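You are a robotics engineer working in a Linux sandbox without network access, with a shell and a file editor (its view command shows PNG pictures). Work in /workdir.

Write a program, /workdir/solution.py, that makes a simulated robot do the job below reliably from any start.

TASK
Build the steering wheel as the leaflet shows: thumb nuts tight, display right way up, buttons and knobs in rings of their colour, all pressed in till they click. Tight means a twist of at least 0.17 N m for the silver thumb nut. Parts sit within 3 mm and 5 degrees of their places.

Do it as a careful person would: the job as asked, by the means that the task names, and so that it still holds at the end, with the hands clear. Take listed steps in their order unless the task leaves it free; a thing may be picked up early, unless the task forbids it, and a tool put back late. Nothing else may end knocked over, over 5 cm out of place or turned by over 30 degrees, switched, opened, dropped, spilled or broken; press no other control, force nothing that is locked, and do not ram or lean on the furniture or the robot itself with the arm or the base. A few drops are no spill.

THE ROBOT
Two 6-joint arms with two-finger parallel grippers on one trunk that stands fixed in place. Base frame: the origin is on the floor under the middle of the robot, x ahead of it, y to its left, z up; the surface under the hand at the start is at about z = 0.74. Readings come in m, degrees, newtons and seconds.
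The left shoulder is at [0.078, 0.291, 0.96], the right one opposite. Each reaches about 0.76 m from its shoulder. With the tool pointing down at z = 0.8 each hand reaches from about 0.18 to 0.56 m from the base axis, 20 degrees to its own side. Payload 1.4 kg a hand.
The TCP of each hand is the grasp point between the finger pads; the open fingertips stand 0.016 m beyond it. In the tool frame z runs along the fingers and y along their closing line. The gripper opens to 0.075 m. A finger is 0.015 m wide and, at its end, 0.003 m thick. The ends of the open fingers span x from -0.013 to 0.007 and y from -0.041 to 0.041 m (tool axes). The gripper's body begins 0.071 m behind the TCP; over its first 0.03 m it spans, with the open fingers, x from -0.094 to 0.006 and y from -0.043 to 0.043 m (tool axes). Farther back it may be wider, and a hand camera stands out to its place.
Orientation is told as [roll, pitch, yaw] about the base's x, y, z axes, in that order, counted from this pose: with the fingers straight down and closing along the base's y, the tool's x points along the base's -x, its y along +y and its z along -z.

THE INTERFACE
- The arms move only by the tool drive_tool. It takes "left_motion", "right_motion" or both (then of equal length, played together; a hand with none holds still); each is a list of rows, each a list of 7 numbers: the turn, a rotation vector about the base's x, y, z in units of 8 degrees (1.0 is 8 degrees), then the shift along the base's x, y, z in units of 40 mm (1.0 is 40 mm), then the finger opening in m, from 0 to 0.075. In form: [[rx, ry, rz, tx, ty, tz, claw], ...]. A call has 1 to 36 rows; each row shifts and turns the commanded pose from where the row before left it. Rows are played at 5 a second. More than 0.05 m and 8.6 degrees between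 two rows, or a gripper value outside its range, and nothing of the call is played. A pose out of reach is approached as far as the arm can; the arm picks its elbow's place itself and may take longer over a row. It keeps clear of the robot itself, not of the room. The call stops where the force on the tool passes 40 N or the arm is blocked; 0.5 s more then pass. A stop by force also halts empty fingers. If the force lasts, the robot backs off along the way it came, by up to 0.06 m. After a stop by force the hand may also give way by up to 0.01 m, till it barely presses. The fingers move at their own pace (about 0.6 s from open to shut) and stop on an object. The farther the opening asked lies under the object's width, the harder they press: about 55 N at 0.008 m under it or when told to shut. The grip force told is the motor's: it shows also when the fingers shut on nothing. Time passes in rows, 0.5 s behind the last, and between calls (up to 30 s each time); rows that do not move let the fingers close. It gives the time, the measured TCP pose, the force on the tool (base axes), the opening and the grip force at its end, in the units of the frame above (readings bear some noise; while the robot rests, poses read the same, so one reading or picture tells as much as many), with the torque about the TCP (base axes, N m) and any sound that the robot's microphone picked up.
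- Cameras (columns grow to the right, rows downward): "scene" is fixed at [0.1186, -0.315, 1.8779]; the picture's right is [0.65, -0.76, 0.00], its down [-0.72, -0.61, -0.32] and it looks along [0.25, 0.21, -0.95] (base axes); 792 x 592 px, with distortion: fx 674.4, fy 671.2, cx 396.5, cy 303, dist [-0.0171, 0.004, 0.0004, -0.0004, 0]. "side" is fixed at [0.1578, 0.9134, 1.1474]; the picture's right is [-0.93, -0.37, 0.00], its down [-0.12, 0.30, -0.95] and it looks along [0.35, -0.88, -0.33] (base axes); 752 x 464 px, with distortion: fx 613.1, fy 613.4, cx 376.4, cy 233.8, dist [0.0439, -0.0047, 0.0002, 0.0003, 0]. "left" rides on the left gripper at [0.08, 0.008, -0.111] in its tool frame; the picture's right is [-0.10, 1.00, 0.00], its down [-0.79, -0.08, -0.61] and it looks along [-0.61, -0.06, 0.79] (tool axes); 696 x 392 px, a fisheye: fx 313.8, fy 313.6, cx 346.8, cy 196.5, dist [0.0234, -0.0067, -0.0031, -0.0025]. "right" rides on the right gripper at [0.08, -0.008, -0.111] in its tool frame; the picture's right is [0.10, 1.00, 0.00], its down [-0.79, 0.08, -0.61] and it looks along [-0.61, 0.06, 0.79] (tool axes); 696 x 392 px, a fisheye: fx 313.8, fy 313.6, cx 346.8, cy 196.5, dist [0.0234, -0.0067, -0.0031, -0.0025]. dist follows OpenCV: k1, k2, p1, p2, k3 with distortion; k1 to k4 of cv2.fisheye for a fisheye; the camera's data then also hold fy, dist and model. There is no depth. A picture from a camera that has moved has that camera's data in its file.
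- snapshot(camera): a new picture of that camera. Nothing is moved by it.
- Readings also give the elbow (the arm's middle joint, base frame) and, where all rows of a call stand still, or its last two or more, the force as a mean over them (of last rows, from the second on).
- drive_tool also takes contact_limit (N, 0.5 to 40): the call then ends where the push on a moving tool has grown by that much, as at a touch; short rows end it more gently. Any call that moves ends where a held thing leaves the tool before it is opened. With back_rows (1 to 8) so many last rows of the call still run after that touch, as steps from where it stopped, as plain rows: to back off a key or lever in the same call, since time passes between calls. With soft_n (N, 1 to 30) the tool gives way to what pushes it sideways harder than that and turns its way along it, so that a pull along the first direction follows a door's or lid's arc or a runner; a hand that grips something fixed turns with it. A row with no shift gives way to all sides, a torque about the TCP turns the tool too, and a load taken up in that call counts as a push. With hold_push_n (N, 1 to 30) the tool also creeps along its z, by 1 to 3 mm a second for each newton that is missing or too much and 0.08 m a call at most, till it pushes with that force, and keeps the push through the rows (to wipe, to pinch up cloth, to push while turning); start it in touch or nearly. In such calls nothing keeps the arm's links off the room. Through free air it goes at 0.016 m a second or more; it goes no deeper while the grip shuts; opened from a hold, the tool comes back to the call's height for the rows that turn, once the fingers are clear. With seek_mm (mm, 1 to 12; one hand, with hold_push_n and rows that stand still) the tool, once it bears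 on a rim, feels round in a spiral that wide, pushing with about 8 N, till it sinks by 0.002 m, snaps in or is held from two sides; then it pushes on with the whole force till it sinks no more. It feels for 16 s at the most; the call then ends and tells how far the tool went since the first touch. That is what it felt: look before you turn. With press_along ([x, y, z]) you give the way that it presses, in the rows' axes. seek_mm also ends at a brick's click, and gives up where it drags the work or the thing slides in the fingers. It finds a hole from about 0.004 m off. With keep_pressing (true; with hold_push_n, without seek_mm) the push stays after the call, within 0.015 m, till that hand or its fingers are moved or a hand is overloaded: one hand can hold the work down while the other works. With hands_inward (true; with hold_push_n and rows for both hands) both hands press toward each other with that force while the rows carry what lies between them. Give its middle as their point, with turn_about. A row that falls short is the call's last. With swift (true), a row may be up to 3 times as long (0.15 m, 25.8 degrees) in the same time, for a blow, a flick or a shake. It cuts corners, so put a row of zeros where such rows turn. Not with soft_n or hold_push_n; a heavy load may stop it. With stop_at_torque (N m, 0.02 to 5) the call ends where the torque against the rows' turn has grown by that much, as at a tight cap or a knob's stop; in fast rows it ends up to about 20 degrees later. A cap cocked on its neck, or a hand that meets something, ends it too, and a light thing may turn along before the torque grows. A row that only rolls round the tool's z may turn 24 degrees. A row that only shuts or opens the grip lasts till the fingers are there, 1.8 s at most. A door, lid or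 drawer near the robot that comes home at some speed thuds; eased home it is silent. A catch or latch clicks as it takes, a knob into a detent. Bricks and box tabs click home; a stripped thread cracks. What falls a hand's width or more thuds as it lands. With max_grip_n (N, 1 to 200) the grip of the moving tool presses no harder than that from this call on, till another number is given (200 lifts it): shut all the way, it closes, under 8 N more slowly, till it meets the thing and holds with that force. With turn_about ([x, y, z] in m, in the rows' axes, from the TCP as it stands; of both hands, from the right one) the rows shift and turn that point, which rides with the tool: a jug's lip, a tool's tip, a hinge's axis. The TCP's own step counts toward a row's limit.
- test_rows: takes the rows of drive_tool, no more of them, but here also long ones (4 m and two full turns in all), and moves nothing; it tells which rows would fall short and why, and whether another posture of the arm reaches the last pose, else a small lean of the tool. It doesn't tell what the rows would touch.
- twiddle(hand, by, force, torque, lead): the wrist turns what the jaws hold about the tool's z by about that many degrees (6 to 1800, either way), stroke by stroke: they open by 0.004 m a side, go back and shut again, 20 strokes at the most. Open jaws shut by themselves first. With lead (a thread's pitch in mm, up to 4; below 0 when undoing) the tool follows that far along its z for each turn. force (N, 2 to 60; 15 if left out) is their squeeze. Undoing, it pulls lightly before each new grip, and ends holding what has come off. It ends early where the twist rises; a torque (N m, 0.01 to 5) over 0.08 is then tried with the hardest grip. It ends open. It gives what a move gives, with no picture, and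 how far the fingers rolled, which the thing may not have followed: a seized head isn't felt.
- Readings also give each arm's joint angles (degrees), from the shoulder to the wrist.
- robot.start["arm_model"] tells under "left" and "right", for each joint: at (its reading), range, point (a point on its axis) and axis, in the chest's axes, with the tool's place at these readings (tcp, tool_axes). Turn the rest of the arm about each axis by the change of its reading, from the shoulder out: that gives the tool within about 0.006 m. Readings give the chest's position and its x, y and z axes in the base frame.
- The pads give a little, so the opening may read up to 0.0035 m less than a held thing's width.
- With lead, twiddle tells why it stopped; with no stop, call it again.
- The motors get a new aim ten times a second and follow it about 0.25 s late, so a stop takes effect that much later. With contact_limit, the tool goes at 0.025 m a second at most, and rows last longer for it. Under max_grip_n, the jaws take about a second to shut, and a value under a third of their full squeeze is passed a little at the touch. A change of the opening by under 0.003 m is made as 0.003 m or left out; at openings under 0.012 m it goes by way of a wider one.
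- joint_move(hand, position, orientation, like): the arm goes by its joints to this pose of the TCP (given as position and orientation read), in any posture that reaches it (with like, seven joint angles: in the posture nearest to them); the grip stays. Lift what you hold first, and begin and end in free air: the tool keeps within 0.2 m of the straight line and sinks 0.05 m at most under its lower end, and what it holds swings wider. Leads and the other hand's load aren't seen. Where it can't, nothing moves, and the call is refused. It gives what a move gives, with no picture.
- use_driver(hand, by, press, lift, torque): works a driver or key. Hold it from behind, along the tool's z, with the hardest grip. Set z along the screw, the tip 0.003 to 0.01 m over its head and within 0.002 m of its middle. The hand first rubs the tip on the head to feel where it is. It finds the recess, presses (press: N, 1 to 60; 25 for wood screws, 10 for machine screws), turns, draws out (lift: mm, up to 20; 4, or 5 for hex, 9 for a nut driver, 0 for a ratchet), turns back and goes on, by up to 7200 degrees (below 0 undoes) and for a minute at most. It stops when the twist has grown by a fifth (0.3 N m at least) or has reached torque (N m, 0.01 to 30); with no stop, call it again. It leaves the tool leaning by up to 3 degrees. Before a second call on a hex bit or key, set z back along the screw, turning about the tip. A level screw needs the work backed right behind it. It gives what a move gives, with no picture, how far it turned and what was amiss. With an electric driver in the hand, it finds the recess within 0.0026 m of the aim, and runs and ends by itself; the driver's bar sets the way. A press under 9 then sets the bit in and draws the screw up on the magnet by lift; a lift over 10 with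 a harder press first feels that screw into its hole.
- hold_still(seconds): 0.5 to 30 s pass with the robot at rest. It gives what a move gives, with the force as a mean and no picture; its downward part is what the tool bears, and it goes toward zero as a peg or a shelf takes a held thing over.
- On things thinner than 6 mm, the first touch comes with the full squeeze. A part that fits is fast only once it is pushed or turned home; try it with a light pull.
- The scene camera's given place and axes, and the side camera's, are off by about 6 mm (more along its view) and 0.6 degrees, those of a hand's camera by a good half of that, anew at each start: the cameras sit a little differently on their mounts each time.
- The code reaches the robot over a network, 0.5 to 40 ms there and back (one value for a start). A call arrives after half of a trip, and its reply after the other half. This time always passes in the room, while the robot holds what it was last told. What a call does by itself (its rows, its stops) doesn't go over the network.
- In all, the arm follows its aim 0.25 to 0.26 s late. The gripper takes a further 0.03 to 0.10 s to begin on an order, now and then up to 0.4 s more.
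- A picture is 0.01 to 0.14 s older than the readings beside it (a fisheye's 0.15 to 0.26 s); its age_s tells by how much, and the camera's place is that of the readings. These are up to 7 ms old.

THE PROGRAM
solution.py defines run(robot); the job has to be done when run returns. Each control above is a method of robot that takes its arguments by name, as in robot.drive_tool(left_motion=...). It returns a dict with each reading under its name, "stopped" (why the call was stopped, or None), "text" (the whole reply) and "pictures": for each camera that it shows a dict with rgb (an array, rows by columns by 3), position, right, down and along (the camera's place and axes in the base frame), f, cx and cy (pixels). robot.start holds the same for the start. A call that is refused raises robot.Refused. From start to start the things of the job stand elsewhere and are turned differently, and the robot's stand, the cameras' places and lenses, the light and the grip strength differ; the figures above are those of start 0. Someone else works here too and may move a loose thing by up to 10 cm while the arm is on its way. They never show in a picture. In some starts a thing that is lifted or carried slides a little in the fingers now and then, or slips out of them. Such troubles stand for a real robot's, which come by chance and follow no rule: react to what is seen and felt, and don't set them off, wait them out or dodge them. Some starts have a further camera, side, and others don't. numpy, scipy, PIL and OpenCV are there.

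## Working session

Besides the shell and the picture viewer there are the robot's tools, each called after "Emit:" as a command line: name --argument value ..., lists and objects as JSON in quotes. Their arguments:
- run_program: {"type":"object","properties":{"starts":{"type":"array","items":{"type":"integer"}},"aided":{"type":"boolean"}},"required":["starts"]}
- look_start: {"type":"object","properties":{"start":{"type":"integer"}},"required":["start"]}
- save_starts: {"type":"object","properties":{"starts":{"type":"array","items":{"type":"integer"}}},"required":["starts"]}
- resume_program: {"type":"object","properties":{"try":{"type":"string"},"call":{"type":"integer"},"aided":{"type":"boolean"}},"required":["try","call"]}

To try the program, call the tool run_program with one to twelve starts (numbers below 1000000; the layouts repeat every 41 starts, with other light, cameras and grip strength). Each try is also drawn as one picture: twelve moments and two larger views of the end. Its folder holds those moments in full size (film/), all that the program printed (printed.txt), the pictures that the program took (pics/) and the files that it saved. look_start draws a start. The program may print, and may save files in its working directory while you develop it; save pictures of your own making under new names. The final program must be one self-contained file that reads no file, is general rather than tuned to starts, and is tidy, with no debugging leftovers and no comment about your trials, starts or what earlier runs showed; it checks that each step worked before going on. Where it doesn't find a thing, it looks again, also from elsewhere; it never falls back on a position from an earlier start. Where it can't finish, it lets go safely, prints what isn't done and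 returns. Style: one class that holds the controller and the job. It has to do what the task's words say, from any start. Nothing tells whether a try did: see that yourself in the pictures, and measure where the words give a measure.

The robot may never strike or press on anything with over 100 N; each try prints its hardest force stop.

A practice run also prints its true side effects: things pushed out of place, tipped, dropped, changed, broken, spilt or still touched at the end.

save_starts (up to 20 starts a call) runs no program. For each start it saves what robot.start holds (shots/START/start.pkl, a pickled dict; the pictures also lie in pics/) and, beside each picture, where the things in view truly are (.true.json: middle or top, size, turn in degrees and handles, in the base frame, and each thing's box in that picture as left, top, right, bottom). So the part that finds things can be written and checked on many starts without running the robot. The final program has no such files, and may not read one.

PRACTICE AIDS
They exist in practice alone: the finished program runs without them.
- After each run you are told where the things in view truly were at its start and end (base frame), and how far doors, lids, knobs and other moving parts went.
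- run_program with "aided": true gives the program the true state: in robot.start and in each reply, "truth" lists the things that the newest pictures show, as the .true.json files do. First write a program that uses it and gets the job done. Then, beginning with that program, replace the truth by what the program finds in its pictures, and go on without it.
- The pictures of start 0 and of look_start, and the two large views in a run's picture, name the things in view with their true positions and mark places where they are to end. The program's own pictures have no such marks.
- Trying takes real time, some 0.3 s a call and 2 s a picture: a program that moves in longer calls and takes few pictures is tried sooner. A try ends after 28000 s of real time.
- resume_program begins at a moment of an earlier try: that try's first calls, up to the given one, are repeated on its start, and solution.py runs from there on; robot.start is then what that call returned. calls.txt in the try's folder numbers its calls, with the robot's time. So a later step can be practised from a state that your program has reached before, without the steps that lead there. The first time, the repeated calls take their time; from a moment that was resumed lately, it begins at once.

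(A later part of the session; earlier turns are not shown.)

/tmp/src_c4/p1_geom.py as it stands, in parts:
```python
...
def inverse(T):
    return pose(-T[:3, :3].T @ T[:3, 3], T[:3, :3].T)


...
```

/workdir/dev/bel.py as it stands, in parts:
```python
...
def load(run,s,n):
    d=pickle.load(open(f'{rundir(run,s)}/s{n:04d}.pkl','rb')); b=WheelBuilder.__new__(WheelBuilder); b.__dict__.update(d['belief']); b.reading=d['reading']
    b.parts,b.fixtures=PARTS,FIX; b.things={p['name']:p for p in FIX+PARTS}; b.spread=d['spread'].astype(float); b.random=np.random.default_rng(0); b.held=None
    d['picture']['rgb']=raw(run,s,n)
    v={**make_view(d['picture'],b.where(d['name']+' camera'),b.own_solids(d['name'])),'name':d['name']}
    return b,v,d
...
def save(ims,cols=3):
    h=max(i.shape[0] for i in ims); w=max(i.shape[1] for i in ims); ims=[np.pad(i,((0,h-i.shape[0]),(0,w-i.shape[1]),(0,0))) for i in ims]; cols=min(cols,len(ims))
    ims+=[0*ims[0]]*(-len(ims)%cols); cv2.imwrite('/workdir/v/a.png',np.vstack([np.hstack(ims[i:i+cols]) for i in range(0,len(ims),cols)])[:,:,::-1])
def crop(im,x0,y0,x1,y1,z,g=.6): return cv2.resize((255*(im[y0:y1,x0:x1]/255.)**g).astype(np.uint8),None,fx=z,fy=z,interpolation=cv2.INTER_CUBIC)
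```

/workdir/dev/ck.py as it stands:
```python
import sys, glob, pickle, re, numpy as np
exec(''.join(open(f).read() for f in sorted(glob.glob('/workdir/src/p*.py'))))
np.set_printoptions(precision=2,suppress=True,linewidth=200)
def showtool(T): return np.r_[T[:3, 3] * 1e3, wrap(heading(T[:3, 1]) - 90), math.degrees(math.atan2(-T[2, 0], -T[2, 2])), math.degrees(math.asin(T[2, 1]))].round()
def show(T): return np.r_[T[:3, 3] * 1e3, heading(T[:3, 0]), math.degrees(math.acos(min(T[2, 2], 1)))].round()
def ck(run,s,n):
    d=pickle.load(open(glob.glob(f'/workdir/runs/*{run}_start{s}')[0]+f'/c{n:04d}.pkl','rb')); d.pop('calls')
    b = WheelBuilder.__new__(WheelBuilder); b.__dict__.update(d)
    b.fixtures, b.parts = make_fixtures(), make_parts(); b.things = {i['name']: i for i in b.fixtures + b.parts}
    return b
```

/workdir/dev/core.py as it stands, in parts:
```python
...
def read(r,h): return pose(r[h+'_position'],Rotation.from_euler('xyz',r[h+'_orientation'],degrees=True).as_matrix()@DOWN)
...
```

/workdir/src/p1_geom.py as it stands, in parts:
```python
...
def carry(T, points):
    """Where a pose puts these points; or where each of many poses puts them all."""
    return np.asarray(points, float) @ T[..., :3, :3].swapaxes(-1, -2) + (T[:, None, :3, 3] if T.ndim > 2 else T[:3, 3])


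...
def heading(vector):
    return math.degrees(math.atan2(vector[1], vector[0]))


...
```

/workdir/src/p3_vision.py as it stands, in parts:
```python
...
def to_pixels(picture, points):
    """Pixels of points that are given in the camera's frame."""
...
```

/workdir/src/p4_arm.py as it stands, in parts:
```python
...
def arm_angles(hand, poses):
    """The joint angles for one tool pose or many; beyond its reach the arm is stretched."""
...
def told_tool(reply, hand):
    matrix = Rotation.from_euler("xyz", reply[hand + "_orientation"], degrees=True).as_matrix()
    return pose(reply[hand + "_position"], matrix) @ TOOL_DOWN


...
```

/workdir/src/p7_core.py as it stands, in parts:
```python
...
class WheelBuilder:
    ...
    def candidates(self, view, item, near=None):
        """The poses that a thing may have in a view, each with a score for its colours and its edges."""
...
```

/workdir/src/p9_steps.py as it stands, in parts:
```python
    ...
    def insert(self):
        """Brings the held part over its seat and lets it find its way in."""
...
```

View /workdir/v/a.png

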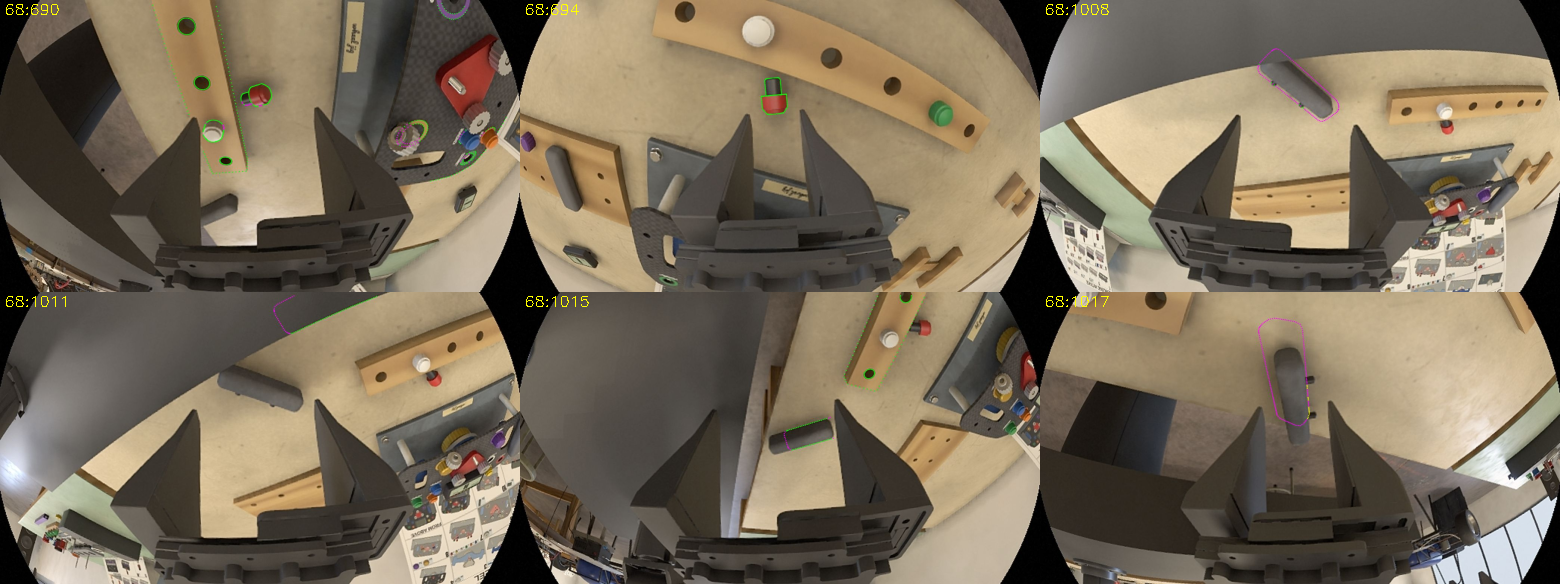

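```bash
cd /workdir && cat src/p6_find.py; sed -n 1,178p src/p3_vision.py
```

```text
# ---------------------------------------------------------------- finding things by their colours
# A tint is the logarithm of brightness, of red over green and of green over blue, less those of the bench.

TINT_AXES = np.array([[1 / 3, 1, 0], [1 / 3, -1, 1], [1 / 3, 0, -1]], np.float32)
TINTS = {"bench": ((-0.1, 0, 0), (0.35, 0.04, 0.06)), "wood": ((-0.2, 0.17, 0.22), (0.3, 0.07, 0.1)),
         "white": ((0.12, -0.075, -0.17), (0.3, 0.05, 0.07)), "grey": ((-0.6, -0.14, -0.28), (0.3, 0.08, 0.12)),
         "black": ((-1.1, -0.07, -0.19), (0.3, 0.08, 0.12)), "screen": ((0, -0.2, -0.06), (0.35, 0.06, 0.09)),
         "red": ((-0.75, 0.95, -0.08), (0.35, 0.25, 0.15)), "yellow": ((-0.5, 0.14, 0.88), (0.35, 0.1, 0.25)),
         "green": ((-0.68, -0.69, 0.33), (0.35, 0.25, 0.2)),
         "orange": ((-0.53, 0.51, 0.44), (0.35, 0.14, 0.18)), "blue": ((-0.57, -0.45, -0.73), (0.35, 0.16, 0.2)),
         "purple": ((-0.59, 0.38, -0.95), (0.35, 0.18, 0.28))}
IN_SOCKET, SOCKET_ODDS = -1, 1.25
GRID_STEP = 3 * MM
GRID = np.stack(np.meshgrid(np.arange(-0.05, 0.95, GRID_STEP), np.arange(-0.9, 0.7, GRID_STEP), [TABLE]), -1)[:, :, 0]


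def seen_at(view, image, points):
    """What an image of the view holds at these points of the room."""
    return sample(image, to_pixels(view["picture"], carry(inverse(view["camera"]), points)))


def tints_of(view):
    tints = np.log(view["image"] + 0.03) @ TINT_AXES
    points = GRID[40:-60:4, 70:-60:4]
    samples = seen_at(view, tints, points).reshape(-1, 3)
    areas = seen_at(view, view["open"], points).ravel() / np.linalg.norm(points.reshape(-1, 3) - view["camera"][:3, 3], axis=1) ** 3
    bench = np.array([-0.55, 0.13, 0.3])
    for width in (2.0, 1.5, 1.0, 0.7, 0.5, 0.5):
        weights = areas * np.exp(-0.5 * (((samples - bench) / (width * np.array([0.3, 0.04, 0.06]))) ** 2).sum(1)) + 1e-30
        bench = weights @ samples / weights.sum()
    return tints - bench.astype(np.float32)


def colours_of(view):
    """For each colour, an image of how surely each pixel shows it."""
    if "colours" not in view:
        tints = tints_of(view)
        likeness = {name: np.exp(-0.5 * (((tints - mean) / width) ** 2).sum(2)) for name, (mean, width) in TINTS.items()}
        total = sum(likeness.values()) + 0.01
        maps = {name: (view["open"] * image / total).astype(np.float32) for name, image in likeness.items()}
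        maps["dark"] = np.clip(-2.5 * tints[..., 0] - 0.6, 0, 1) * (maps["grey"] + maps["black"] + maps["bench"] + maps["white"])
        maps["paper"] = maps["white"] + maps["grey"] / 2
        maps["rubber"] = maps["grey"] + maps["black"]
        golden = np.clip((cv2.GaussianBlur(tints[..., 1], (0, 0), 1.0) - 0.09) / 0.06, 0, 1) / 2
        maps["gold"], maps["yellow"] = maps["yellow"] * (0.5 + golden), maps["yellow"] * (1 - golden)
        view["colours"] = maps
    return view["colours"]


def paint_score(view, item, poses, floors, grounds):
    """How well a view shows a thing's colours at these poses, on floors of these heights and colours."""
    def project(points):
        points = carry(poses, points)
        return to_pixels(view["picture"], carry(inverse(view["camera"]), points)), points[..., 2] > floors[:, None]

    colours, matching, seen, whole = colours_of(view), 0.0, 1e-6, 1e-6
    for points, colour, weight in item["paint"]:
        pixels, showing = project(points)
        weights = showing * weight / len(points)
        matching += (sample(colours[colour], pixels) * weights).sum(1)
        seen, whole = seen + (sample(view["open"], pixels) * weights).sum(1), whole + weights.sum(1)
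    pixels, _ = project(item["halo"])
    around, ground = sample(view["open"], pixels).sum(1) + 1e-6, sample(colours["bench"], pixels).sum(1)
    for colour in set(grounds) - {"bench"}:
        ground += sample(colours[colour], pixels).sum(1) * (grounds == colour)
    spill = sample(colours[item["paint"][0][1]], pixels).sum(1) / around
    in_sight = np.minimum(np.minimum(seen / whole, around / pixels.shape[1]) / 0.55, 1.0)
    return (matching / seen - spill) * np.minimum(0.5 + ground / around, 1.0) * in_sight ** 0.7


def blobs(view, item, size, near, screens):
    """The places a little over the bench behind which a patch of the thing's colour and size shows."""
    points, cells = GRID + 0.012 * UP, size / GRID_STEP
    flat = seen_at(view, colours_of(view)[item["paint"][0][1]], points)
    strength = cv2.GaussianBlur(flat, (0, 0), 0.35 * cells) - cv2.GaussianBlur(flat, (0, 0), 0.9 * cells)
    peaks = (strength >= cv2.dilate(strength, np.ones((int(cells) | 1,) * 2))) & (strength > 0.04)
    if near is not None:
        peaks &= np.linalg.norm(points[..., :2] - near[0][:2], axis=2) < near[1] + size
    places = points[peaks][np.argsort(-strength[peaks])]
    for planes in screens:
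        places = places[~hidden(view["camera"][:3, 3], places, planes, 0.0)]
    return places[:12]


def top_under(point, tops):
    """The height and the colour of what lies under a point."""
    found = [(T[2, 3] + height * MM, colour) for T, (outline, height, colour) in tops
             if cv2.pointPolygonTest(outline.astype(np.float32), tuple(carry(inverse(T), point)[:2] / MM), False) >= 0]
    return max(found, default=(TABLE, "bench"))


def first_guesses(view, item, places, tops):
    """A thing in all its rests and turns on the lines of sight to these places: pose, floor, its colour, and rest."""
    eye, guesses = view["camera"][:3, 3], []
    for place, (rest, resting) in itertools.product(places, enumerate(item["rests"])):
        centre = carry(resting, middle_of(item))
        yaws = (0,) if is_round(item) and abs(resting[2, 2]) > 0.99 else ANY_TURN
        for floor in {TABLE, *(T[2, 3] + top[1] * MM for T, top in tops)}:
            point = eye + (place - eye) * (floor + centre[2] - eye[2]) / (place[2] - eye[2])
            height, ground = top_under(point, tops)
            if height == floor:
                guesses += [(shift(*point[:2], floor) @ spin("z", yaw) @ shift(*-centre[:2]) @ resting,
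                             floor, item.get("ground", ground), rest) for yaw in yaws]
    return guesses


def sightings(view, item, tops=(), sockets=(), near=None, screens=()):
    """The likeliest poses of a thing in a view, best first: it rests on the bench or on a top, or stands in a socket."""
    middle, size = middle_of(item), np.linalg.norm(item["halo"] - item["halo"].mean(0), axis=1).mean()
    guesses = first_guesses(view, item, blobs(view, item, size, near, screens), tops)
    guesses += [(T, T[2, 3], top_under(T[:3, 3], tops)[1], IN_SOCKET) for T in sockets]
    if not guesses:
        return []
    poses, floors, grounds, rests = (np.array(column) for column in zip(*guesses))
    axes = np.concatenate([np.zeros((1, 3)), np.eye(3), -np.eye(3)])
    rounds = [(np.array(list(itertools.product(np.linspace(-0.7, 0.7, 5 if size > 0.06 else 0), np.linspace(-0.7, 0.7, 5), [0]))
                        + [(0, 0, 0)]), 0.1)]
    rounds += [(axes * stride, min(0.04 / stride, 0.7)) for stride in np.geomspace(0.25, 0.02, 16)]
    for (moves, alike), keep in zip(rounds, np.geomspace(240, 30, len(rounds)).astype(int)):
        tried = np.repeat(poses[:, None], len(moves), axis=1)
        pivots, free = poses[:, :3, :3] @ middle, (rests != IN_SOCKET) | (moves.max() < 0.06)
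        across = unit(poses[:, :3, 1] * (1, 1, 0))
        for index, (x, y, yaw) in enumerate(moves):
            twist = turn(UP * yaw)
            tried[free, index, :3, :3] = twist @ poses[free, :3, :3]
            tried[free, index, :3, 3] += (pivots - pivots @ twist.T + size * (x * np.cross(across, UP) + y * across))[free]
        scores = paint_score(view, item, tried.reshape(-1, 4, 4), floors.repeat(len(moves)), grounds.repeat(len(moves)))
        scores = scores.reshape(len(poses), -1) * np.array(item["odds"] + [SOCKET_ODDS])[rests, None]
        order = np.argsort(-scores.max(1))[:2 * keep]
        poses, scores = tried[order, scores.argmax(1)[order]], scores.max(1)[order]
        floors, grounds, rests = floors[order], grounds[order], rests[order]
        centres = poses[:, :3, :3] @ middle + poses[:, :3, 3]
        same = (np.linalg.norm(centres[:, None] - centres, axis=2) < size / 3) & (rests[:, None] == rests)
        same &= np.einsum("aij,bij->ab", poses[:, :3, :3], poses[:, :3, :3]) > 1 + 2 * math.cos(alike)
        order = np.flatnonzero(~np.tril(same, -1).any(1))[:keep]
        poses, scores, floors, grounds, rests = poses[order], scores[order], floors[order], grounds[order], rests[order]
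    return [{"pose": T, "paint": score, "rest": rest} for T, score, rest in zip(poses, scores, rests) if score > 0.25]


# ---------------------------------------------------------------- pictures

def to_pixels(picture, points):
    """Pixels of points that are given in the camera's frame."""
    x, y, z = np.moveaxis(np.asarray(points, float), -1, 0)
    k = picture.get("dist", np.zeros(5))
    if picture.get("model") == "fisheye":
        radius = np.hypot(x, y) + 1e-12
        angle = np.minimum(np.arctan2(radius, z), 1.45)
        a2 = angle * angle
        scale = angle * (1 + a2 * (k[0] + a2 * (k[1] + a2 * (k[2] + a2 * k[3])))) / radius
        u, v = x * scale, y * scale
    else:
        a, b = x / np.maximum(z, 1e-3), y / np.maximum(z, 1e-3)
        r2 = np.minimum(a * a + b * b, 2.0)
        scale = 1 + r2 * (k[0] + r2 * (k[1] + r2 * k[4]))
        u = a * scale + 2 * k[2] * a * b + k[3] * (r2 + 2 * a * a)
        v = b * scale + k[2] * (r2 + 2 * b * b) + 2 * k[3] * a * b
    return np.stack([picture["f"] * u + picture["cx"], picture.get("fy", picture["f"]) * v + picture["cy"]], -1)


def told_camera(picture):
    return pose(picture["position"], np.array([picture["right"], picture["down"], picture["along"]], float).T)


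def in_picture(picture, pixels, border=3):
    rows, columns = picture["rgb"].shape[:2]
    u, v = pixels[..., 0], pixels[..., 1]
    inside = (u > border) & (v > border) & (u < columns - 1 - border) & (v < rows - 1 - border)
    if picture.get("model") == "fisheye":
        inside &= np.hypot(u - picture["cx"], v - picture["cy"]) < 0.485 * columns - border
    return inside


def sample(image, pixels):
    flat = pixels.reshape(pixels.shape[0], -1, 2).astype(np.float32)
    values = cv2.remap(image, flat[..., 0], flat[..., 1], cv2.INTER_LINEAR, borderMode=cv2.BORDER_REPLICATE)
    return values.reshape(pixels.shape[:-1] + image.shape[2:])


def along_loop(loop, spacing):
    """Evenly spaced points on a closed polygon, and their directions."""
    edges = np.roll(loop, -1, axis=0) - loop
    lengths = np.linalg.norm(edges, axis=1)
    ends = np.cumsum(lengths)
    count = max(int(ends[-1] / spacing), 8)
    run = (np.arange(count) + 0.5) * ends[-1] / count
    which = np.searchsorted(ends, run)
    directions = edges[which] / lengths[which, None]
    return loop[which] + directions * (run - ends[which] + lengths[which])[:, None], directions


def hidden(eye, points, planes, margin):
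    """Which points lie behind the convex solid with these planes, grown by margin."""
    room = margin - planes[:, :3] @ eye - planes[:, 3]
    slope = (points - eye) @ planes[:, :3].T
    with np.errstate(divide="ignore", invalid="ignore"):
        crossing = room / slope
    enter = np.where(slope < 0, crossing, 0.0).max(1)
    leave = np.where(slope >= 0, crossing, np.inf).min(1)
    distance = np.linalg.norm(points - eye, axis=1)
    return (enter < leave) & (enter < 1 - 2.5 * max(margin, 0) / distance)


def visible_edges(shape, eye):
    """Points on the edges of a shape that an eye (in its frame) sees: place, direction and contrast."""
    found = []
    for feature in shape:
        kind, corners = feature["kind"], feature["points"]
        if feature["contrast"] is None:
            continue
        spacing = np.linalg.norm(corners.mean(0) - eye) * feature["spacing"]
        if kind == "solid":
            look = unit(corners.mean(0) - eye)
            across = unit(np.cross(look, np.eye(3)[np.argmin(abs(look))]))
            rays = corners - eye
            flat = np.stack([rays @ across, rays @ np.cross(across, look)], 1) / np.maximum(rays @ look, 1e-3)[:, None]
            points, directions = along_loop(corners[ConvexHull(flat).vertices], spacing)
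        else:
            points, directions = along_loop(corners, spacing)
            if np.cross(corners, np.roll(corners, -1, axis=0)).sum(0) @ (eye - corners.mean(0)) < 0:
                continue
            if kind == "wall":
                facing = np.einsum("ij,ij->i", np.cross(directions, UP), eye - points) > 0
                points = points - np.outer(facing * feature["depth"], UP)
        keep = np.ones(len(points), bool)
        for other in shape:
            if other["kind"] == "solid" and other is not feature:
                keep &= ~hidden(eye, points, other["planes"], -0.4 * MM)
        found.append((points[keep], directions[keep], np.broadcast_to(feature["contrast"], (keep.sum(), 2, 3))))
    if not found:
        return np.zeros((0, 3)), np.zeros((0, 3)), np.zeros((0, 2, 3))
    return tuple(np.concatenate(column) for column in zip(*found))


def edge_table(view, shape, T, screens, reach):
    """Searches across each visible edge of a shape at pose T for steps of the expected contrast.

    Gives how each edge point moves across its edge with the pose and with a swelling of all outlines
    (pixels), and the offsets and weights of the steps that were found.
    """
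    picture, to_camera = view["picture"], inverse(view["camera"])
    eye = view["camera"][:3, 3]
    points, directions, contrast = visible_edges(shape, carry(inverse(T), eye))
    points, directions = carry(T, points), directions @ T[:3, :3].T
    pixels = to_pixels(picture, carry(to_camera, points))
    keep = in_picture(picture, pixels, 4)
    for planes in screens:
        keep &= ~hidden(eye, points, planes, 1.2 * MM)
    points, directions, contrast, pixels = points[keep], directions[keep], contrast[keep], pixels[keep]
    if len(points) < 6:
        return None
    rate = np.stack([to_pixels(picture, carry(to_camera, points + 1e-5 * axis)) - pixels for axis in np.eye(3)], 2) / 1e-5
    tangent = unit(np.einsum("ijk,ik->ij", rate, directions))
    outward = np.stack([-tangent[:, 1], tangent[:, 0]], 1)
    push = np.einsum("ij,ijk->ik", outward, rate)
    jacobian = np.column_stack([push, np.cross(points - T[:3, 3], push), np.ones(len(points))])
    run = np.arange(-reach - 2, reach + 3)
    spots = pixels[:, None] + run[None, :, None] * outward[:, None]
    colours = sum(sample(view["image"], spots + side * tangent[:, None]) for side in (-1.2, 0, 1.2)) / 3
    steepness = np.linalg.norm(colours[:, 2:] - colours[:, :-2], axis=2)
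    before, here, after = steepness[:, :-2], steepness[:, 1:-1], steepness[:, 2:]
    peak = (here > before) & (here >= after) & in_picture(picture, spots[:, 2:-2], 2)
    offsets = run[2:-2] + np.clip(0.5 * (before - after) / np.minimum(before - 2 * here + after, -1e-9), -0.5, 0.5)
    logs = np.log(colours + 0.04)
    strength = np.einsum("ijk,ilk->ijl", logs[:, :-4] - logs[:, 4:], contrast).max(2)
    weights = peak * np.clip(1.4 * strength - 0.4, 0, 1)
    return {"jacobian": jacobian, "offsets": offsets, "weights": weights, "points": points,
            "pixels": pixels, "outward": outward, "keep": keep}


def settle_edges(table, prior, lag, widths):
    """The pose step that lays the edges on their likeliest steps, in ever narrower windows."""
    jacobian, step = table["jacobian"], np.zeros(7)
    swelling = np.diag([0, 0, 0, 0, 0, 0, 1.0])
    for width in widths:
        misses = table["offsets"] - (jacobian @ step)[:, None]
        belief = table["weights"] * np.exp(-0.5 * (misses / width) ** 2)
        total = belief.sum(1)
        trust = total / (total + 0.15)
        aims = (belief * table["offsets"]).sum(1) / (total + 1e-9)
        weight = trust / max(width, 1.0) ** 2
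        information = jacobian.T @ (jacobian * weight[:, None]) + swelling
        step = np.linalg.solve(information + np.pad(prior, (0, 1)), jacobian.T @ (weight * aims) + np.r_[prior @ lag, 0])
    information = information[:6, :6] - np.outer(information[:6, 6], information[6, :6]) / information[6, 6]
    return step[:6], information, trust


def fit_shape(view, shape, T, spread, screens=(), reach=8, start=None):
    """Fits a shape to a picture; T is where it is expected, and spread the covariance of that.

    Gives the pose, what the picture tells of it, and the share of the edge points that were found.
    """
    prior = inverse(spread)
    fitted = T if start is None else start
    for span in (reach, max(reach // 2, 3), 3):
        table = edge_table(view, shape, fitted, screens, span)
        if table is None:
            return {"pose": T, "information": np.zeros((6, 6)), "share": 0.0, "count": 0}
        widths = np.geomspace(max(span / 2.5, 0.8), 0.8, 6)
        step, information, trust = settle_edges(table, prior, step_between(fitted, T), widths)
        fitted = nudge(fitted, step)
    return {"pose": fitted, "information": information, "share": float(trust.mean() / 0.85), "count": len(trust)}


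def make_view(picture, camera, solids=()):
    """A picture with its camera's pose, and a mask of the pixels that these solids leave open."""
    image = np.asarray(picture["rgb"], np.float32) / 255
    mask = in_picture(picture, np.stack(np.indices(image.shape[:2])[::-1], -1)).astype(np.float32)
    for body in solids:
        corners = carry(inverse(camera), body["points"])
        points = np.linspace(corners[:, None], corners[None], 6).reshape(-1, 3)
        if (points[:, 2] > 0.02).any():
            pixels = to_pixels(picture, points[points[:, 2] > 0.02])
            cv2.fillConvexPoly(mask, cv2.convexHull(np.clip(pixels, -5000, 5000).round().astype(np.int32)), 0)
    return {"picture": picture, "camera": camera, "open": mask, "image": cv2.GaussianBlur(image, (0, 0), 0.6)}
```

```bash
cd /workdir && grep -E "right grip" runs/*021_start68/log.txt | sed 's/  */ /g; s/\[ /[/g; s/ \]/]/g' | cut -c1-130 | head -24; cat > /tmp/t.py <<'EOF'
import sys; sys.path.insert(0,'/workdir/dev')
from bel import *
np.set_printoptions(precision=2,suppress=True,linewidth=200)
def show(T): return np.r_[T[:3, 3] * 1e3, heading(T[:3, 0]), math.degrees(math.acos(min(T[2, 2], 1)))].round()
for n in (1006,1008,1011,1013,1015):
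    b,v,d=load('021',68,n); b.brought=set(); p=b.things['right grip']; b.known.discard('right grip')
    for near in (None,):
        c=b.candidates(v,p,(np.array([.24,-.15,.75]),.13))
        print(n,[(o['rest'],tuple(show(o['pose'])[[0,1,3]].astype(int).tolist()),round(float(o['paint']),2),round(o['share'],2)) for o in sorted(c,key=lambda o:-o['score'])[:5]])
EOF
python /tmp/t.py
```

```text
[3] spot s right grip 0.83 p0.85 e0.95 r0 [274 -215 748 -146 0] 
[137] see r right grip NO 0.03/0.04 n152 [-0.3 1.1 -0.2 -0. -0.1 -0.9] sd [1.2 1.4 0.9 0.3 0.3 1.1] 
[1003] ==== right grip t2021
[1006] spot r right grip 0.76 p0.85 e0.79 r0 [254 -186 748 -143 0] 
[1008] see r right grip ok 0.65/0.68 n135 [-0.4 4.9 1.4 0.5 -0.3 0.3] sd [4.3 3.5 2.1 0.5 0.6 0.8] 
[1011] spot l right grip 0.59 p0.73 e0.62 r0 [202 -92 748 -89 0] 
[1015] spot l right grip 0.57 p0.65 e0.76 r1 [280 -175 748 -143 42] 
[1017] see l right grip NO 0.03/0.04 n168 [-2.1 -3. 2.9 -0.4 -0.1 -0.5] sd [3.8 3.7 3.9 0.7 0.5 1.] 
[1017] TROUBLE in approach the right grip does not show under the fingers
[1018] ==== right grip t2061
[1021] spot r right grip 0.73 p0.82 e0.77 r0 [254 -185 748 -143 0] 
[1023] see r right grip ok 0.66/0.67 n134 [-0. 4. 0.8 0.4 -0.2 0.3] sd [4.2 3.5 2.1 0.5 0.6 0.7] 
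[1026] spot l right grip 0.61 p0.67 e0.80 r1 [264 -191 748 -143 42] 
[1028] see l right grip ok 0.78/0.79 n136 [-1.7 -0.8 4.8 -0.7 0.2 0.1] sd [4.7 4.3 3.9 0.7 0.5 0.8] 
[1030] see l right grip NO 0.05/0.11 n175 [2. -1.7 -0.6 -0. -0.2 0.2] sd [4. 3.7 3.8 0.6 0.5 0.6] 
[1030] TROUBLE in approach the right grip does not show under the fingers
[1031] ==== right grip t2099
[1034] spot r right grip 0.71 p0.84 e0.70 r0 [253 -186 748 37 0] 
[1036] see r right grip ok 0.64/0.65 n135 [0.5 4.5 0.7 0.4 -0.2 0.3] sd [4.2 3.6 2.1 0.5 0.6 0.8] 
[1039] spot l right grip 0.66 p0.74 e0.77 r0 [259 -187 748 -143 0] 
[1041] see l right grip ok 0.75/0.75 n133 [0.5 1.3 1. -0.2 0.1 0.1] sd [4.6 4.2 3.7 0.6 0.5 0.8] 
[1043] see l right grip NO 0.04/0.06 n168 [-2.3 0.3 -1.7 0.3 0.1 0.1] sd [3.9 3.6 3.7 0.6 0.5 0.6] 
[1043] TROUBLE in approach the right grip does not show under the fingers
[1044] ==== right grip t2137
1006 [(np.int64(0), (254, -186, -143), 0.85, 0.79), (np.int64(0), (254, -186, 37), 0.85, 0.79), (np.int64(1), (251, -178, 37), 0.77, 0.86), (np.int64(3), (254, -180, -143), 0.59, 0.82), (np.int64(3), (254, -180, 37), 0.59, 0.82)]
1008 [(np.int64(0), (255, -181, -143), 0.7, 0.67), (np.int64(0), (255, -181, 37), 0.7, 0.67), (np.int64(1), (259, -187, -143), 0.62, 0.75), (np.int64(3), (260, -182, -143), 0.5, 0.65), (np.int64(3), (260, -182, 37), 0.5, 0.65)]
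1011 [(np.int64(0), (202, -92, -89), 0.73, 0.62), (np.int64(0), (202, -92, 91), 0.73, 0.62), (np.int64(1), (209, -88, -89), 0.66, 0.63), (np.int64(0), (270, -179, 37), 0.61, 0.63), (np.int64(0), (270, -179, -143), 0.61, 0.63)]
1013 [(np.int64(0), (260, -189, 41), 0.73, 0.79), (np.int64(0), (260, -189, -139), 0.73, 0.79), (np.int64(3), (260, -196, 40), 0.52, 0.81), (np.int64(3), (260, -196, -140), 0.52, 0.81), (np.int64(1), (276, -185, -143), 0.54, 0.45)]
1015 [(np.int64(1), (280, -182, -142), 0.66, 0.77), (np.int64(0), (257, -189, 37), 0.48, 0.91), (np.int64(0), (257, -189, -143), 0.48, 0.91), (np.int64(0), (288, -165, 37), 0.52, 0.69), (np.int64(0), (288, -165, -143), 0.52, 0.69)]
```

```bash
cd /workdir && cat > /tmp/t.py <<'EOF'
import sys; sys.path.insert(0,'/workdir/dev')
from bel import *
ims=[]
for n in (1006,1008,1013,1017,1030,1043):
    b,v,d=load('021',68,n)
    px=to_pixels(v['picture'],carry(inverse(v['camera']),np.array([[.25,-.18,.75]])))[0].astype(int)
    x0=int(np.clip(px[0]-85,0,696-170)); y0=int(np.clip(px[1]-70,0,392-140))
    ims.append(crop(v['picture']['rgb'],x0,y0,x0+170,y0+140,3))
save(ims)
EOF
python /tmp/t.py
```

```text
(no output)
```

View /workdir/v/a.png

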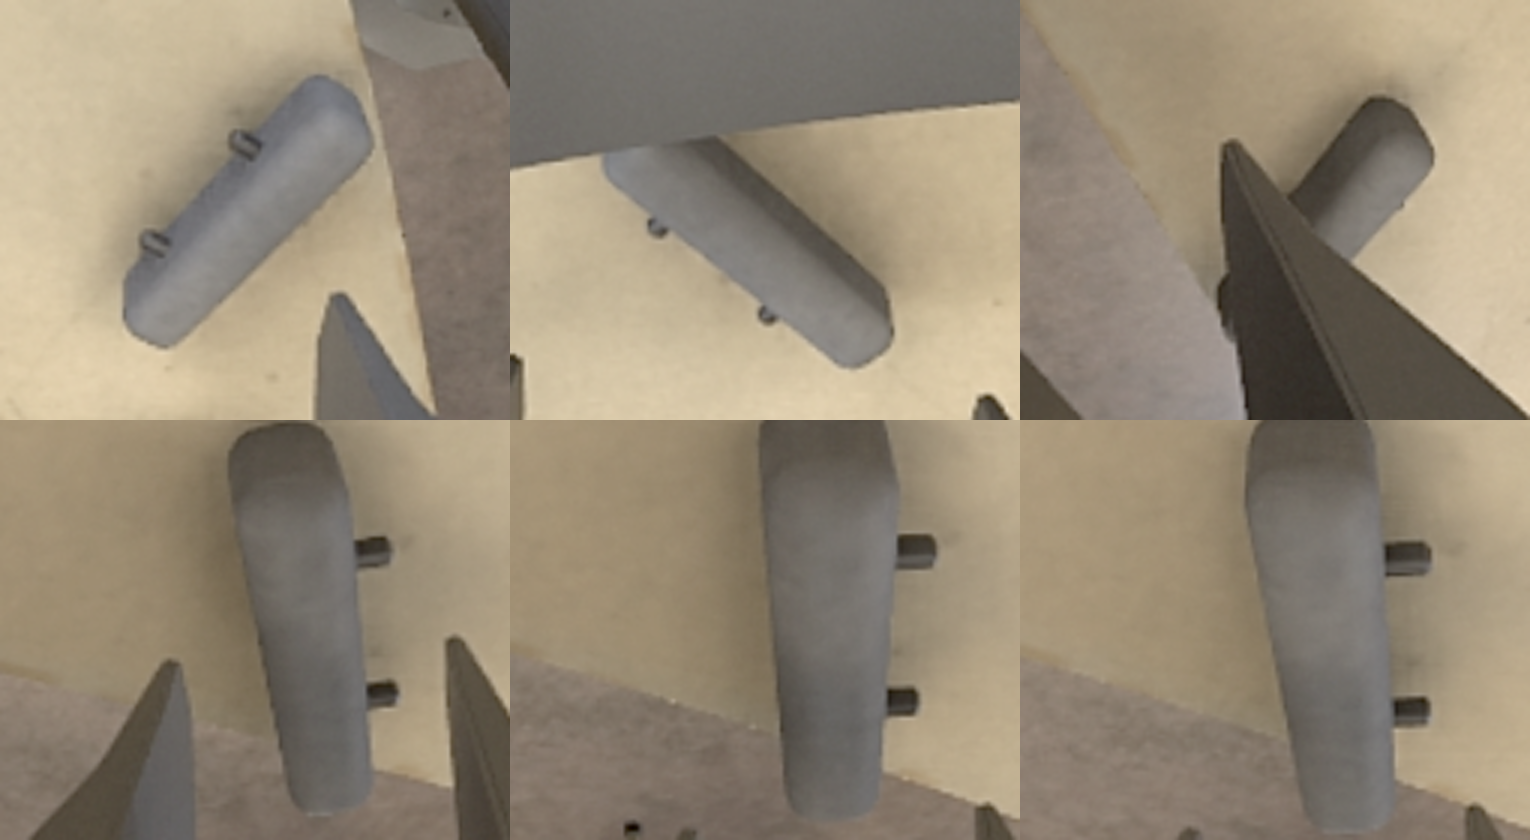

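```bash
cd /workdir && dev/L 021 81 3 50 170 | grep -v -E "spot s .*(button|nut|knob)|fingers ok|jig ok" | cut -c1-170 | grep -v " d .*F .* g0 *$" | head -50; dev/L 021 81 140 149 250 | grep -E " d |TROU|plan"
```

```text
[3] spot s rack 0.87 p0.90 e0.93 r0 [382 -41 740 -90 0] 
[3] spot s leaflet 0.85 p0.85 e1.00 r0 [788 -22 743 -90 60] 
[3] spot s tray 0.78 p0.92 e0.71 r0 [664 -362 740 -89 0] 
[3] spot s jig 0.74 p0.76 e0.94 r0 [580 -41 740 -90 0] 
[3] spot s clamp plate 0.98 p0.98 e1.01 r0 [372 -471 740 84 0] | true [386 -475 744] y84 t0 bel-true [-6.4 3.5 0.] y84 t0
[3] spot s spacer 0.90 p0.90 e1.02 r0 [456 -323 740 36 0] | true [467 -333 747] y36 t0 bel-true [-6.6 3.1 0.] y36 t0
[3] spot s paddle bar 0.82 p0.98 e0.67 r0 [375 294 762 -91 0] | true [381 287 764] y-92 t0 bel-true [-6. 6.5 0.] y-91 t0
[3] spot s wheel plate 0.65 p0.68 e0.91 r0 [580 318 762 -101 0] | true [595 311 764] y-101 t0 bel-true [-4. 5.3 0.] y-101 t0
[3] spot s display 0.98 p0.98 e0.99 r-1 [697 -422 752 -88 0] | true [704 -425 756] y-89 t0 bel-true [-6.7 3.3 0.] y-88 t0
[3] spot s left grip 0.90 p0.91 e1.00 r0 [697 -156 748 139 0] 
[3] spot s right grip 0.90 p0.91 e0.98 r0 [695 -28 748 168 0] 
[3] search -> ['missing']
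[3] ==== left grip aside t8
[3] plan -> right cost 2.71 tool [691 -154 764 -18 44 8] rel pitch 45 w40.2 ROUGH 23 8
[17] see r tray ok 0.97 n114 [6.5 -4.2 0.6 -0.3 -0.7 0.3] sd [4.3 4.7 4.8 0.5 0.8 0.7] 
[17] spot r left grip 0.76 p0.80 e0.91 r1 [697 -154 748 -42 42] 
[19] see r left grip ok 0.83/0.83 n131 [-1. -1.9 0.5 0. 0.1 0.] sd [0.8 0.8 0.8 0.3 0.3 0.5] 
[19] plan -> right cost 2.85 tool [686 -161 765 -30 30 20] rel pitch 30 w32.5 ROUGH -11 -21
[21] see r left grip ok 0.82/0.82 n185 [-0.9 -5.6 -2.5 0.2 0.5 -0.1] sd [2.8 3.9 4.3 0.4 0.6 0.5] 
[23] see r left grip ok 0.76/0.77 n203 [-0. 0.5 1.2 -0.1 -0.2 0.1] sd [1.8 1.7 2.6 0.4 0.5 0.3] 
[25] d r n6 t50 {'contact_limit': 8} F [-1.3 -0.7 1.9] tz 0.08 w42.2 g1 
[26] d r n1 t51 F [-2.2 -0.6 7.9] tz -0.01 w0.0 g42 
[27] d r n1 t53 F [0.6 0.2 0.3] tz 0.01 w42.0 g0 {'right hand out of reach,': 'row 1 (row 1: the arm is stretched; short by 0.0 m and 6.0 degrees)'}
[27] TROUBLE in pick the fingers did not shut on the left grip
[27] recover 
[28] ==== left grip aside t55
[28] plan -> right cost 2.94 tool [664 -142 766 -48 16 24] rel pitch 27 w31.0 ROUGH 6 -18
[30] spot r left grip 0.43 p0.75 e0.16 r1 [714 -146 748 -29 42] 
[32] spot r left grip 0.86 p0.87 e0.96 r0 [572 -124 755 90 0] 
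[34] spot r left grip 0.77 p0.85 e0.82 r0 [702 -148 748 -31 0] 
[34] plan -> right cost 2.61 tool [696 -147 764 -12 44 4] rel pitch 44 w37.2 ROUGH -19 4
[36] see r left grip NO 0.10/0.10 n202 [-1.6 -4.1 -3.9 -0.2 0.5 -0.5] sd [3.2 4.4 4.8 0.5 0.7 1.] 
[36] TROUBLE in approach the left grip does not show under the fingers
[36] recover 
[37] ==== left grip aside t71
[37] plan -> right cost 2.68 tool [676 -136 764 -12 38 8] rel pitch 39 w37.0 ROUGH -18 8
[41] spot r left grip 0.82 p0.88 e0.87 r0 [581 -124 755 90 0] 
[43] see r jig NO 0.09/0.09 n308 [3.5 -7. 2.3 -0.3 -0.3 -0.5] sd [3.7 3.6 3.9 0.4 0.6 0.5] 
[43] spot r left grip 0.69 p0.69 e0.99 r0 [609 -61 748 -15 0] 
[45] spot r left grip 0.41 p0.55 e0.50 r0 [589 -127 755 -90 0] 
[45] plan -> right cost 1.31 tool [589 -133 775 90 44 0] rel pitch 44 w28.0 relay
[47] see r left grip NO 0.09/0.10 n179 [1.2 -3.7 -3.2 -0.2 -0. -0.3] sd [3.1 3.5 3.8 0.4 0.7 0.5] 
[47] TROUBLE in approach the left grip does not show under the fingers
[47] recover 
[48] d r n6 t91 F [-13.3 -0.5 -3.7] tz 0.01 w41.0 g0 row 4: the force on the tool passed its limit at 40 N (the readings are from after the stop) 
[48] ==== left grip aside t91
[48] plan -> right cost 1.68 tool [589 -131 776 -90 -28 0] rel pitch 28 w28.0 relay
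[49] d r n9 t93 F [-2.8 0.2 -1.3] tz -0.04 w75.0 g0 row 4: the force on the tool passed its limit at 40 N (the readings are from after the stop) 
[49] TROUBLE in travel the arm was stopped on its way
[49] recover 
[141] d r n6 t263 {'contact_limit': 15} F [-0.2 0.3 1.1] tz 0.02 w75.0 g0 
[142] d r n6 t264 {'contact_limit': 8} F [-1.5 0.7 0.2] tz 0.04 w75.0 g0 
[143] d r n1 t266 F [-1.5 0.7 0.7] tz 0.0 w61.4 g54 
[144] d r n6 t268 F [-0.2 -0.5 -1.1] tz 0.01 w61.4 g55 
[145] plan_load -> sqTrue w61.4 seat
[146] d r n36 t275 F [-3.6 -4. -2.] tz 0.01 w61.4 g55 row 35: the force on the tool passed its limit at 40 N (the readings are from after the stop) 
[146] TROUBLE in travel the arm was stopped on its way
[147] d r n6 t276 F [0.7 1. 0.1] tz 0.0 w61.4 g55 row 2: the force on the tool passed its limit at 40 N (the readings are from after the stop) 
[147] plan_load -> sqTrue w61.4 place [418 -360 740 -160 0] tool [427 -350 762 73 -28 -1]
[148] d r n16 t278 F [-12.3 -7.3 -3.4] tz -0.03 w61.4 g56 row 4: the force on the tool passed its limit at 40 N (the readings are from after the stop) 
[148] TROUBLE in travel the arm was stopped on its way
[149] d r n6 t279 F [-1.9 -1.6 -1.6] tz 0.04 w61.4 g55 row 4: the force on the tool passed its limit at 40 N (the readings are from after the stop) 
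[149] plan_load -> sqTrue w61.4 place [418 -360 740 -160 0] tool [427 -350 762 73 -28 -1]
```

```bash
cd /workdir && dev/M 021 81 17 19 23 30 32 34 41 43 47 cols=3 w=520
```

```text
(no output)
```

View /workdir/v/a.png

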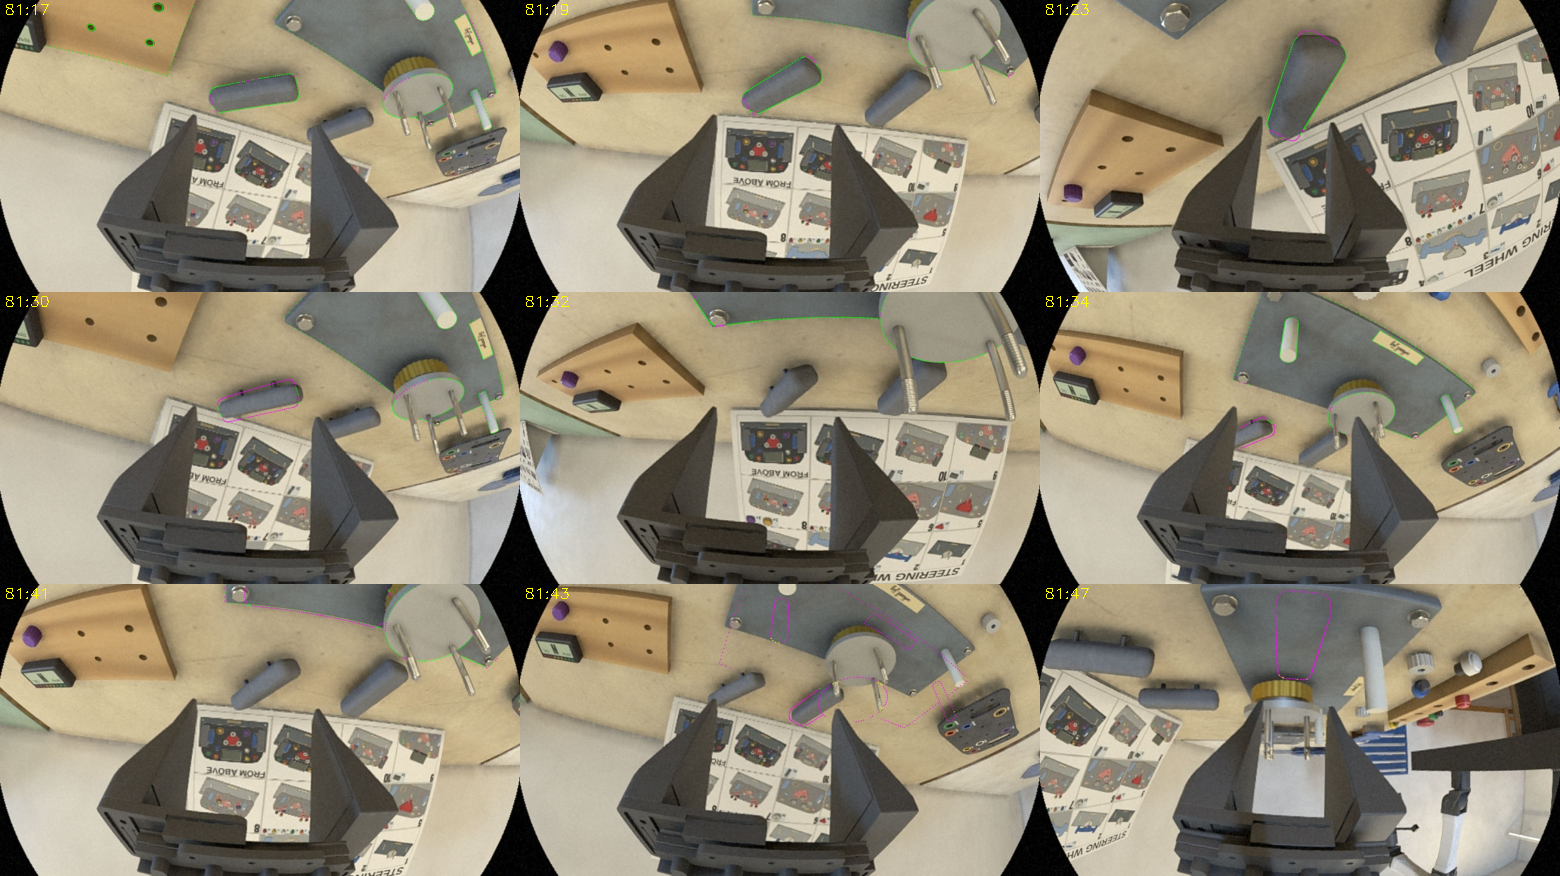

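```bash
cd /workdir && dev/L 021 81 38 46 250 | grep " d "; cat > /tmp/t.py <<'EOF'
exec(open('/workdir/dev/ck.py').read())
d=glob.glob('/workdir/runs/*021_start81')[0]
for n in (39,41,43,45,47,145,277,311,952):
    s=pickle.load(open(d+'/s%04d.pkl'%n,'rb')); r=s['reading']; h=s['name']; B=s['belief']
    print(n,h,r[h+'_joint angles'],np.degrees(arm_angles(h,told_tool(r,h))).round(1),np.degrees(B['angles'][h]).round(1),np.degrees(B['value'][h+' offset']+B['value'][h+' play']).round(1),showtool(told_tool(r,h)))
print(r.keys())
import pprint
st=pickle.load(open(glob.glob('/workdir/shots/*/start.pkl')[0],'rb')); pprint.pprint([(j['range'],j['at']) for j in st['arm_model']['right']['joints']] if 'joints' in st['arm_model']['right'] else st['arm_model']['right'])
EOF
python /tmp/t.py
```

```text
[38] d r n11 t75 F [3.3 0.4 -0.8] tz -0.01 w75.0 g0 
[40] d r n10 t78 F [-3.7 -1. 0.3] tz 0.0 w75.0 g0 
[42] d r n6 t81 F [1.9 1.5 0.] tz -0.01 w75.0 g0 
[44] d r n11 t85 F [0.3 0.4 -0.3] tz -0.04 w75.0 g0 
[46] d r n9 t89 F [-2.3 -0.4 1.] tz -0.03 w41.0 g0 
39 right [4.4, 58.3, 0.0, 56.1, 27.7, 66.0, -29.7] [  4.4  58.2 -33.7  27.6  24.1 -29.7] [  4.5  58.3 -33.9  27.7  24.  -29.8] [ 0.2  0.9 -0.3  4.7 -1.4 -1.4] [ 661. -206.  844.   42.   44.   -1.]
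41 right [15.3, 65.6, 0.0, 36.3, 45.1, 96.7, 15.0] [ 15.3  65.6 -53.5  45.   -6.7  15. ] [ 15.3  65.5 -53.4  45.   -6.8  15. ] [ 0.4  0.8 -0.7  4.5 -1.5 -0.9] [ 648. -148.  852.   -1.   33.    3.]
43 right [18.0, 45.4, 0.0, 67.3, 41.9, 89.2, 1.9] [ 18.   45.5 -22.7  41.9   0.8   1.8] [ 18.1  45.5 -22.9  42.    0.8   1.9] [ 0.3  1.  -0.8  5.3 -1.4 -1.3] [ 554. -135.  870.   17.   25.    2.]
45 right [14.5, 60.0, 0.0, 45.1, 50.3, 65.4, -48.1] [ 14.5  59.9 -44.7  50.2  24.6 -48.1] [ 14.5  60.2 -45.   50.5  24.6 -48.1] [ 0.3  1.1 -0.8  5.1 -1.5 -1.2] [ 605. -118.  857.   67.   34.   -3.]
47 right [8.5, 72.3, 0.0, 29.8, 65.1, 44.7, -76.6] [  8.5  72.2 -59.9  65.   45.3 -76.6] [  8.6  72.7 -61.1  65.4  45.2 -76.6] [ 0.4  1.  -1.   5.  -1.5 -1.2] [ 603. -130.  829.   89.   47.   -3.]
145 right [-23.7, 47.2, 0.0, 92.1, 46.8, 63.2, 66.9] [-23.7  47.3   2.1  46.8  26.8  66.8] [-23.7  47.1   2.3  46.6  26.8  66.9] [-1.9  1.5 -2.   5.9 -1.1 -1.4] [ 452. -351.  791.  -93.  -27.    4.]
277 right [25.8, 32.2, 0.0, 111.2, 2.9, 91.1, 6.4] [25.8 32.2 21.2  2.9 -1.1  6.4] [25.9 32.3 21.1  2.9 -1.2  6.4] [-2.5  2.1 -2.2  5.9 -1.3 -1.4] [ 466. -102.  798.   20.   34.    3.]
311 right [28.1, 42.9, 0.0, 77.9, 8.2, 88.6, -0.1] [ 28.1  42.9 -12.2   8.2   1.4  -0.1] [ 28.1  43.  -12.2   8.3   1.3  -0.1] [-2.1  2.4 -3.1  6.4 -1.2 -1.2] [588. -14. 894.  29.  51.   1.]
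952 right [19.4, 61.9, 0.0, 37.6, 49.1, 90.2, 3.0] [ 19.4  62.  -52.5  49.2  -0.2   3. ] [ 19.5  62.1 -52.6  49.3  -0.2   3. ] [-2.2  2.4 -3.   6.4 -1.2 -1.5] [ 618. -102.  875.   17.   31.    1.]
dict_keys(['stopped', 'time', 'left_position', 'left_orientation', 'left_contact_force', 'left_torque', 'left_grip_width', 'left_gripper_force', 'left_joint angles', 'left_elbow', 'right_position', 'right_orientation', 'right_contact_force', 'right_torque', 'right_grip_width', 'right_gripper_force', 'right_joint angles', 'right_elbow', "right joints allow a turn about the tool's z of", 'chest position', 'chest axes', 'stops so far'])
{'at': [25.92, 6.9, 0.0, 94.64, 78.05, 89.56, 25.36],
 'axis': [[0.0, 0.0, 1.0],
          [-0.4371, 0.8994, 0.0],
          [0.0, 0.0, 0.0],
          [-0.4371, 0.8994, 0.0],
          [-0.4371, 0.8994, 0.0],
          [-0.8994, -0.4371, -0.0072],
          [0.0031, 0.01, -0.9999]],
 'point': [[0.06, -0.3, -0.0409],
           [0.078, -0.2912, 0.0],
           [0.078, -0.2912, 0.0],
           [0.1065, -0.2774, 0.2621],
           [0.3332, -0.1672, 0.2719],
           [0.3692, -0.1497, 0.1982],
           [0.3338, -0.1666, 0.1626]],
 'range': [[-148.0, 173.0],
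           [-88.0, 118.0],
           [0.0, 0.0],
           [2.0, 175.0],
           [-88.0, 88.0],
           [2.0, 178.0],
           [-118.0, 118.0]],
 'slides': [False, False, False, False, False, False, False],
 'tcp': [0.2902, -0.1658, 0.0314],
 'tool_axes': [[-0.9999, -0.0097, -0.0032],
               [-0.0098, 0.9999, 0.01],
               [0.0031, 0.01, -0.9999]]}
```

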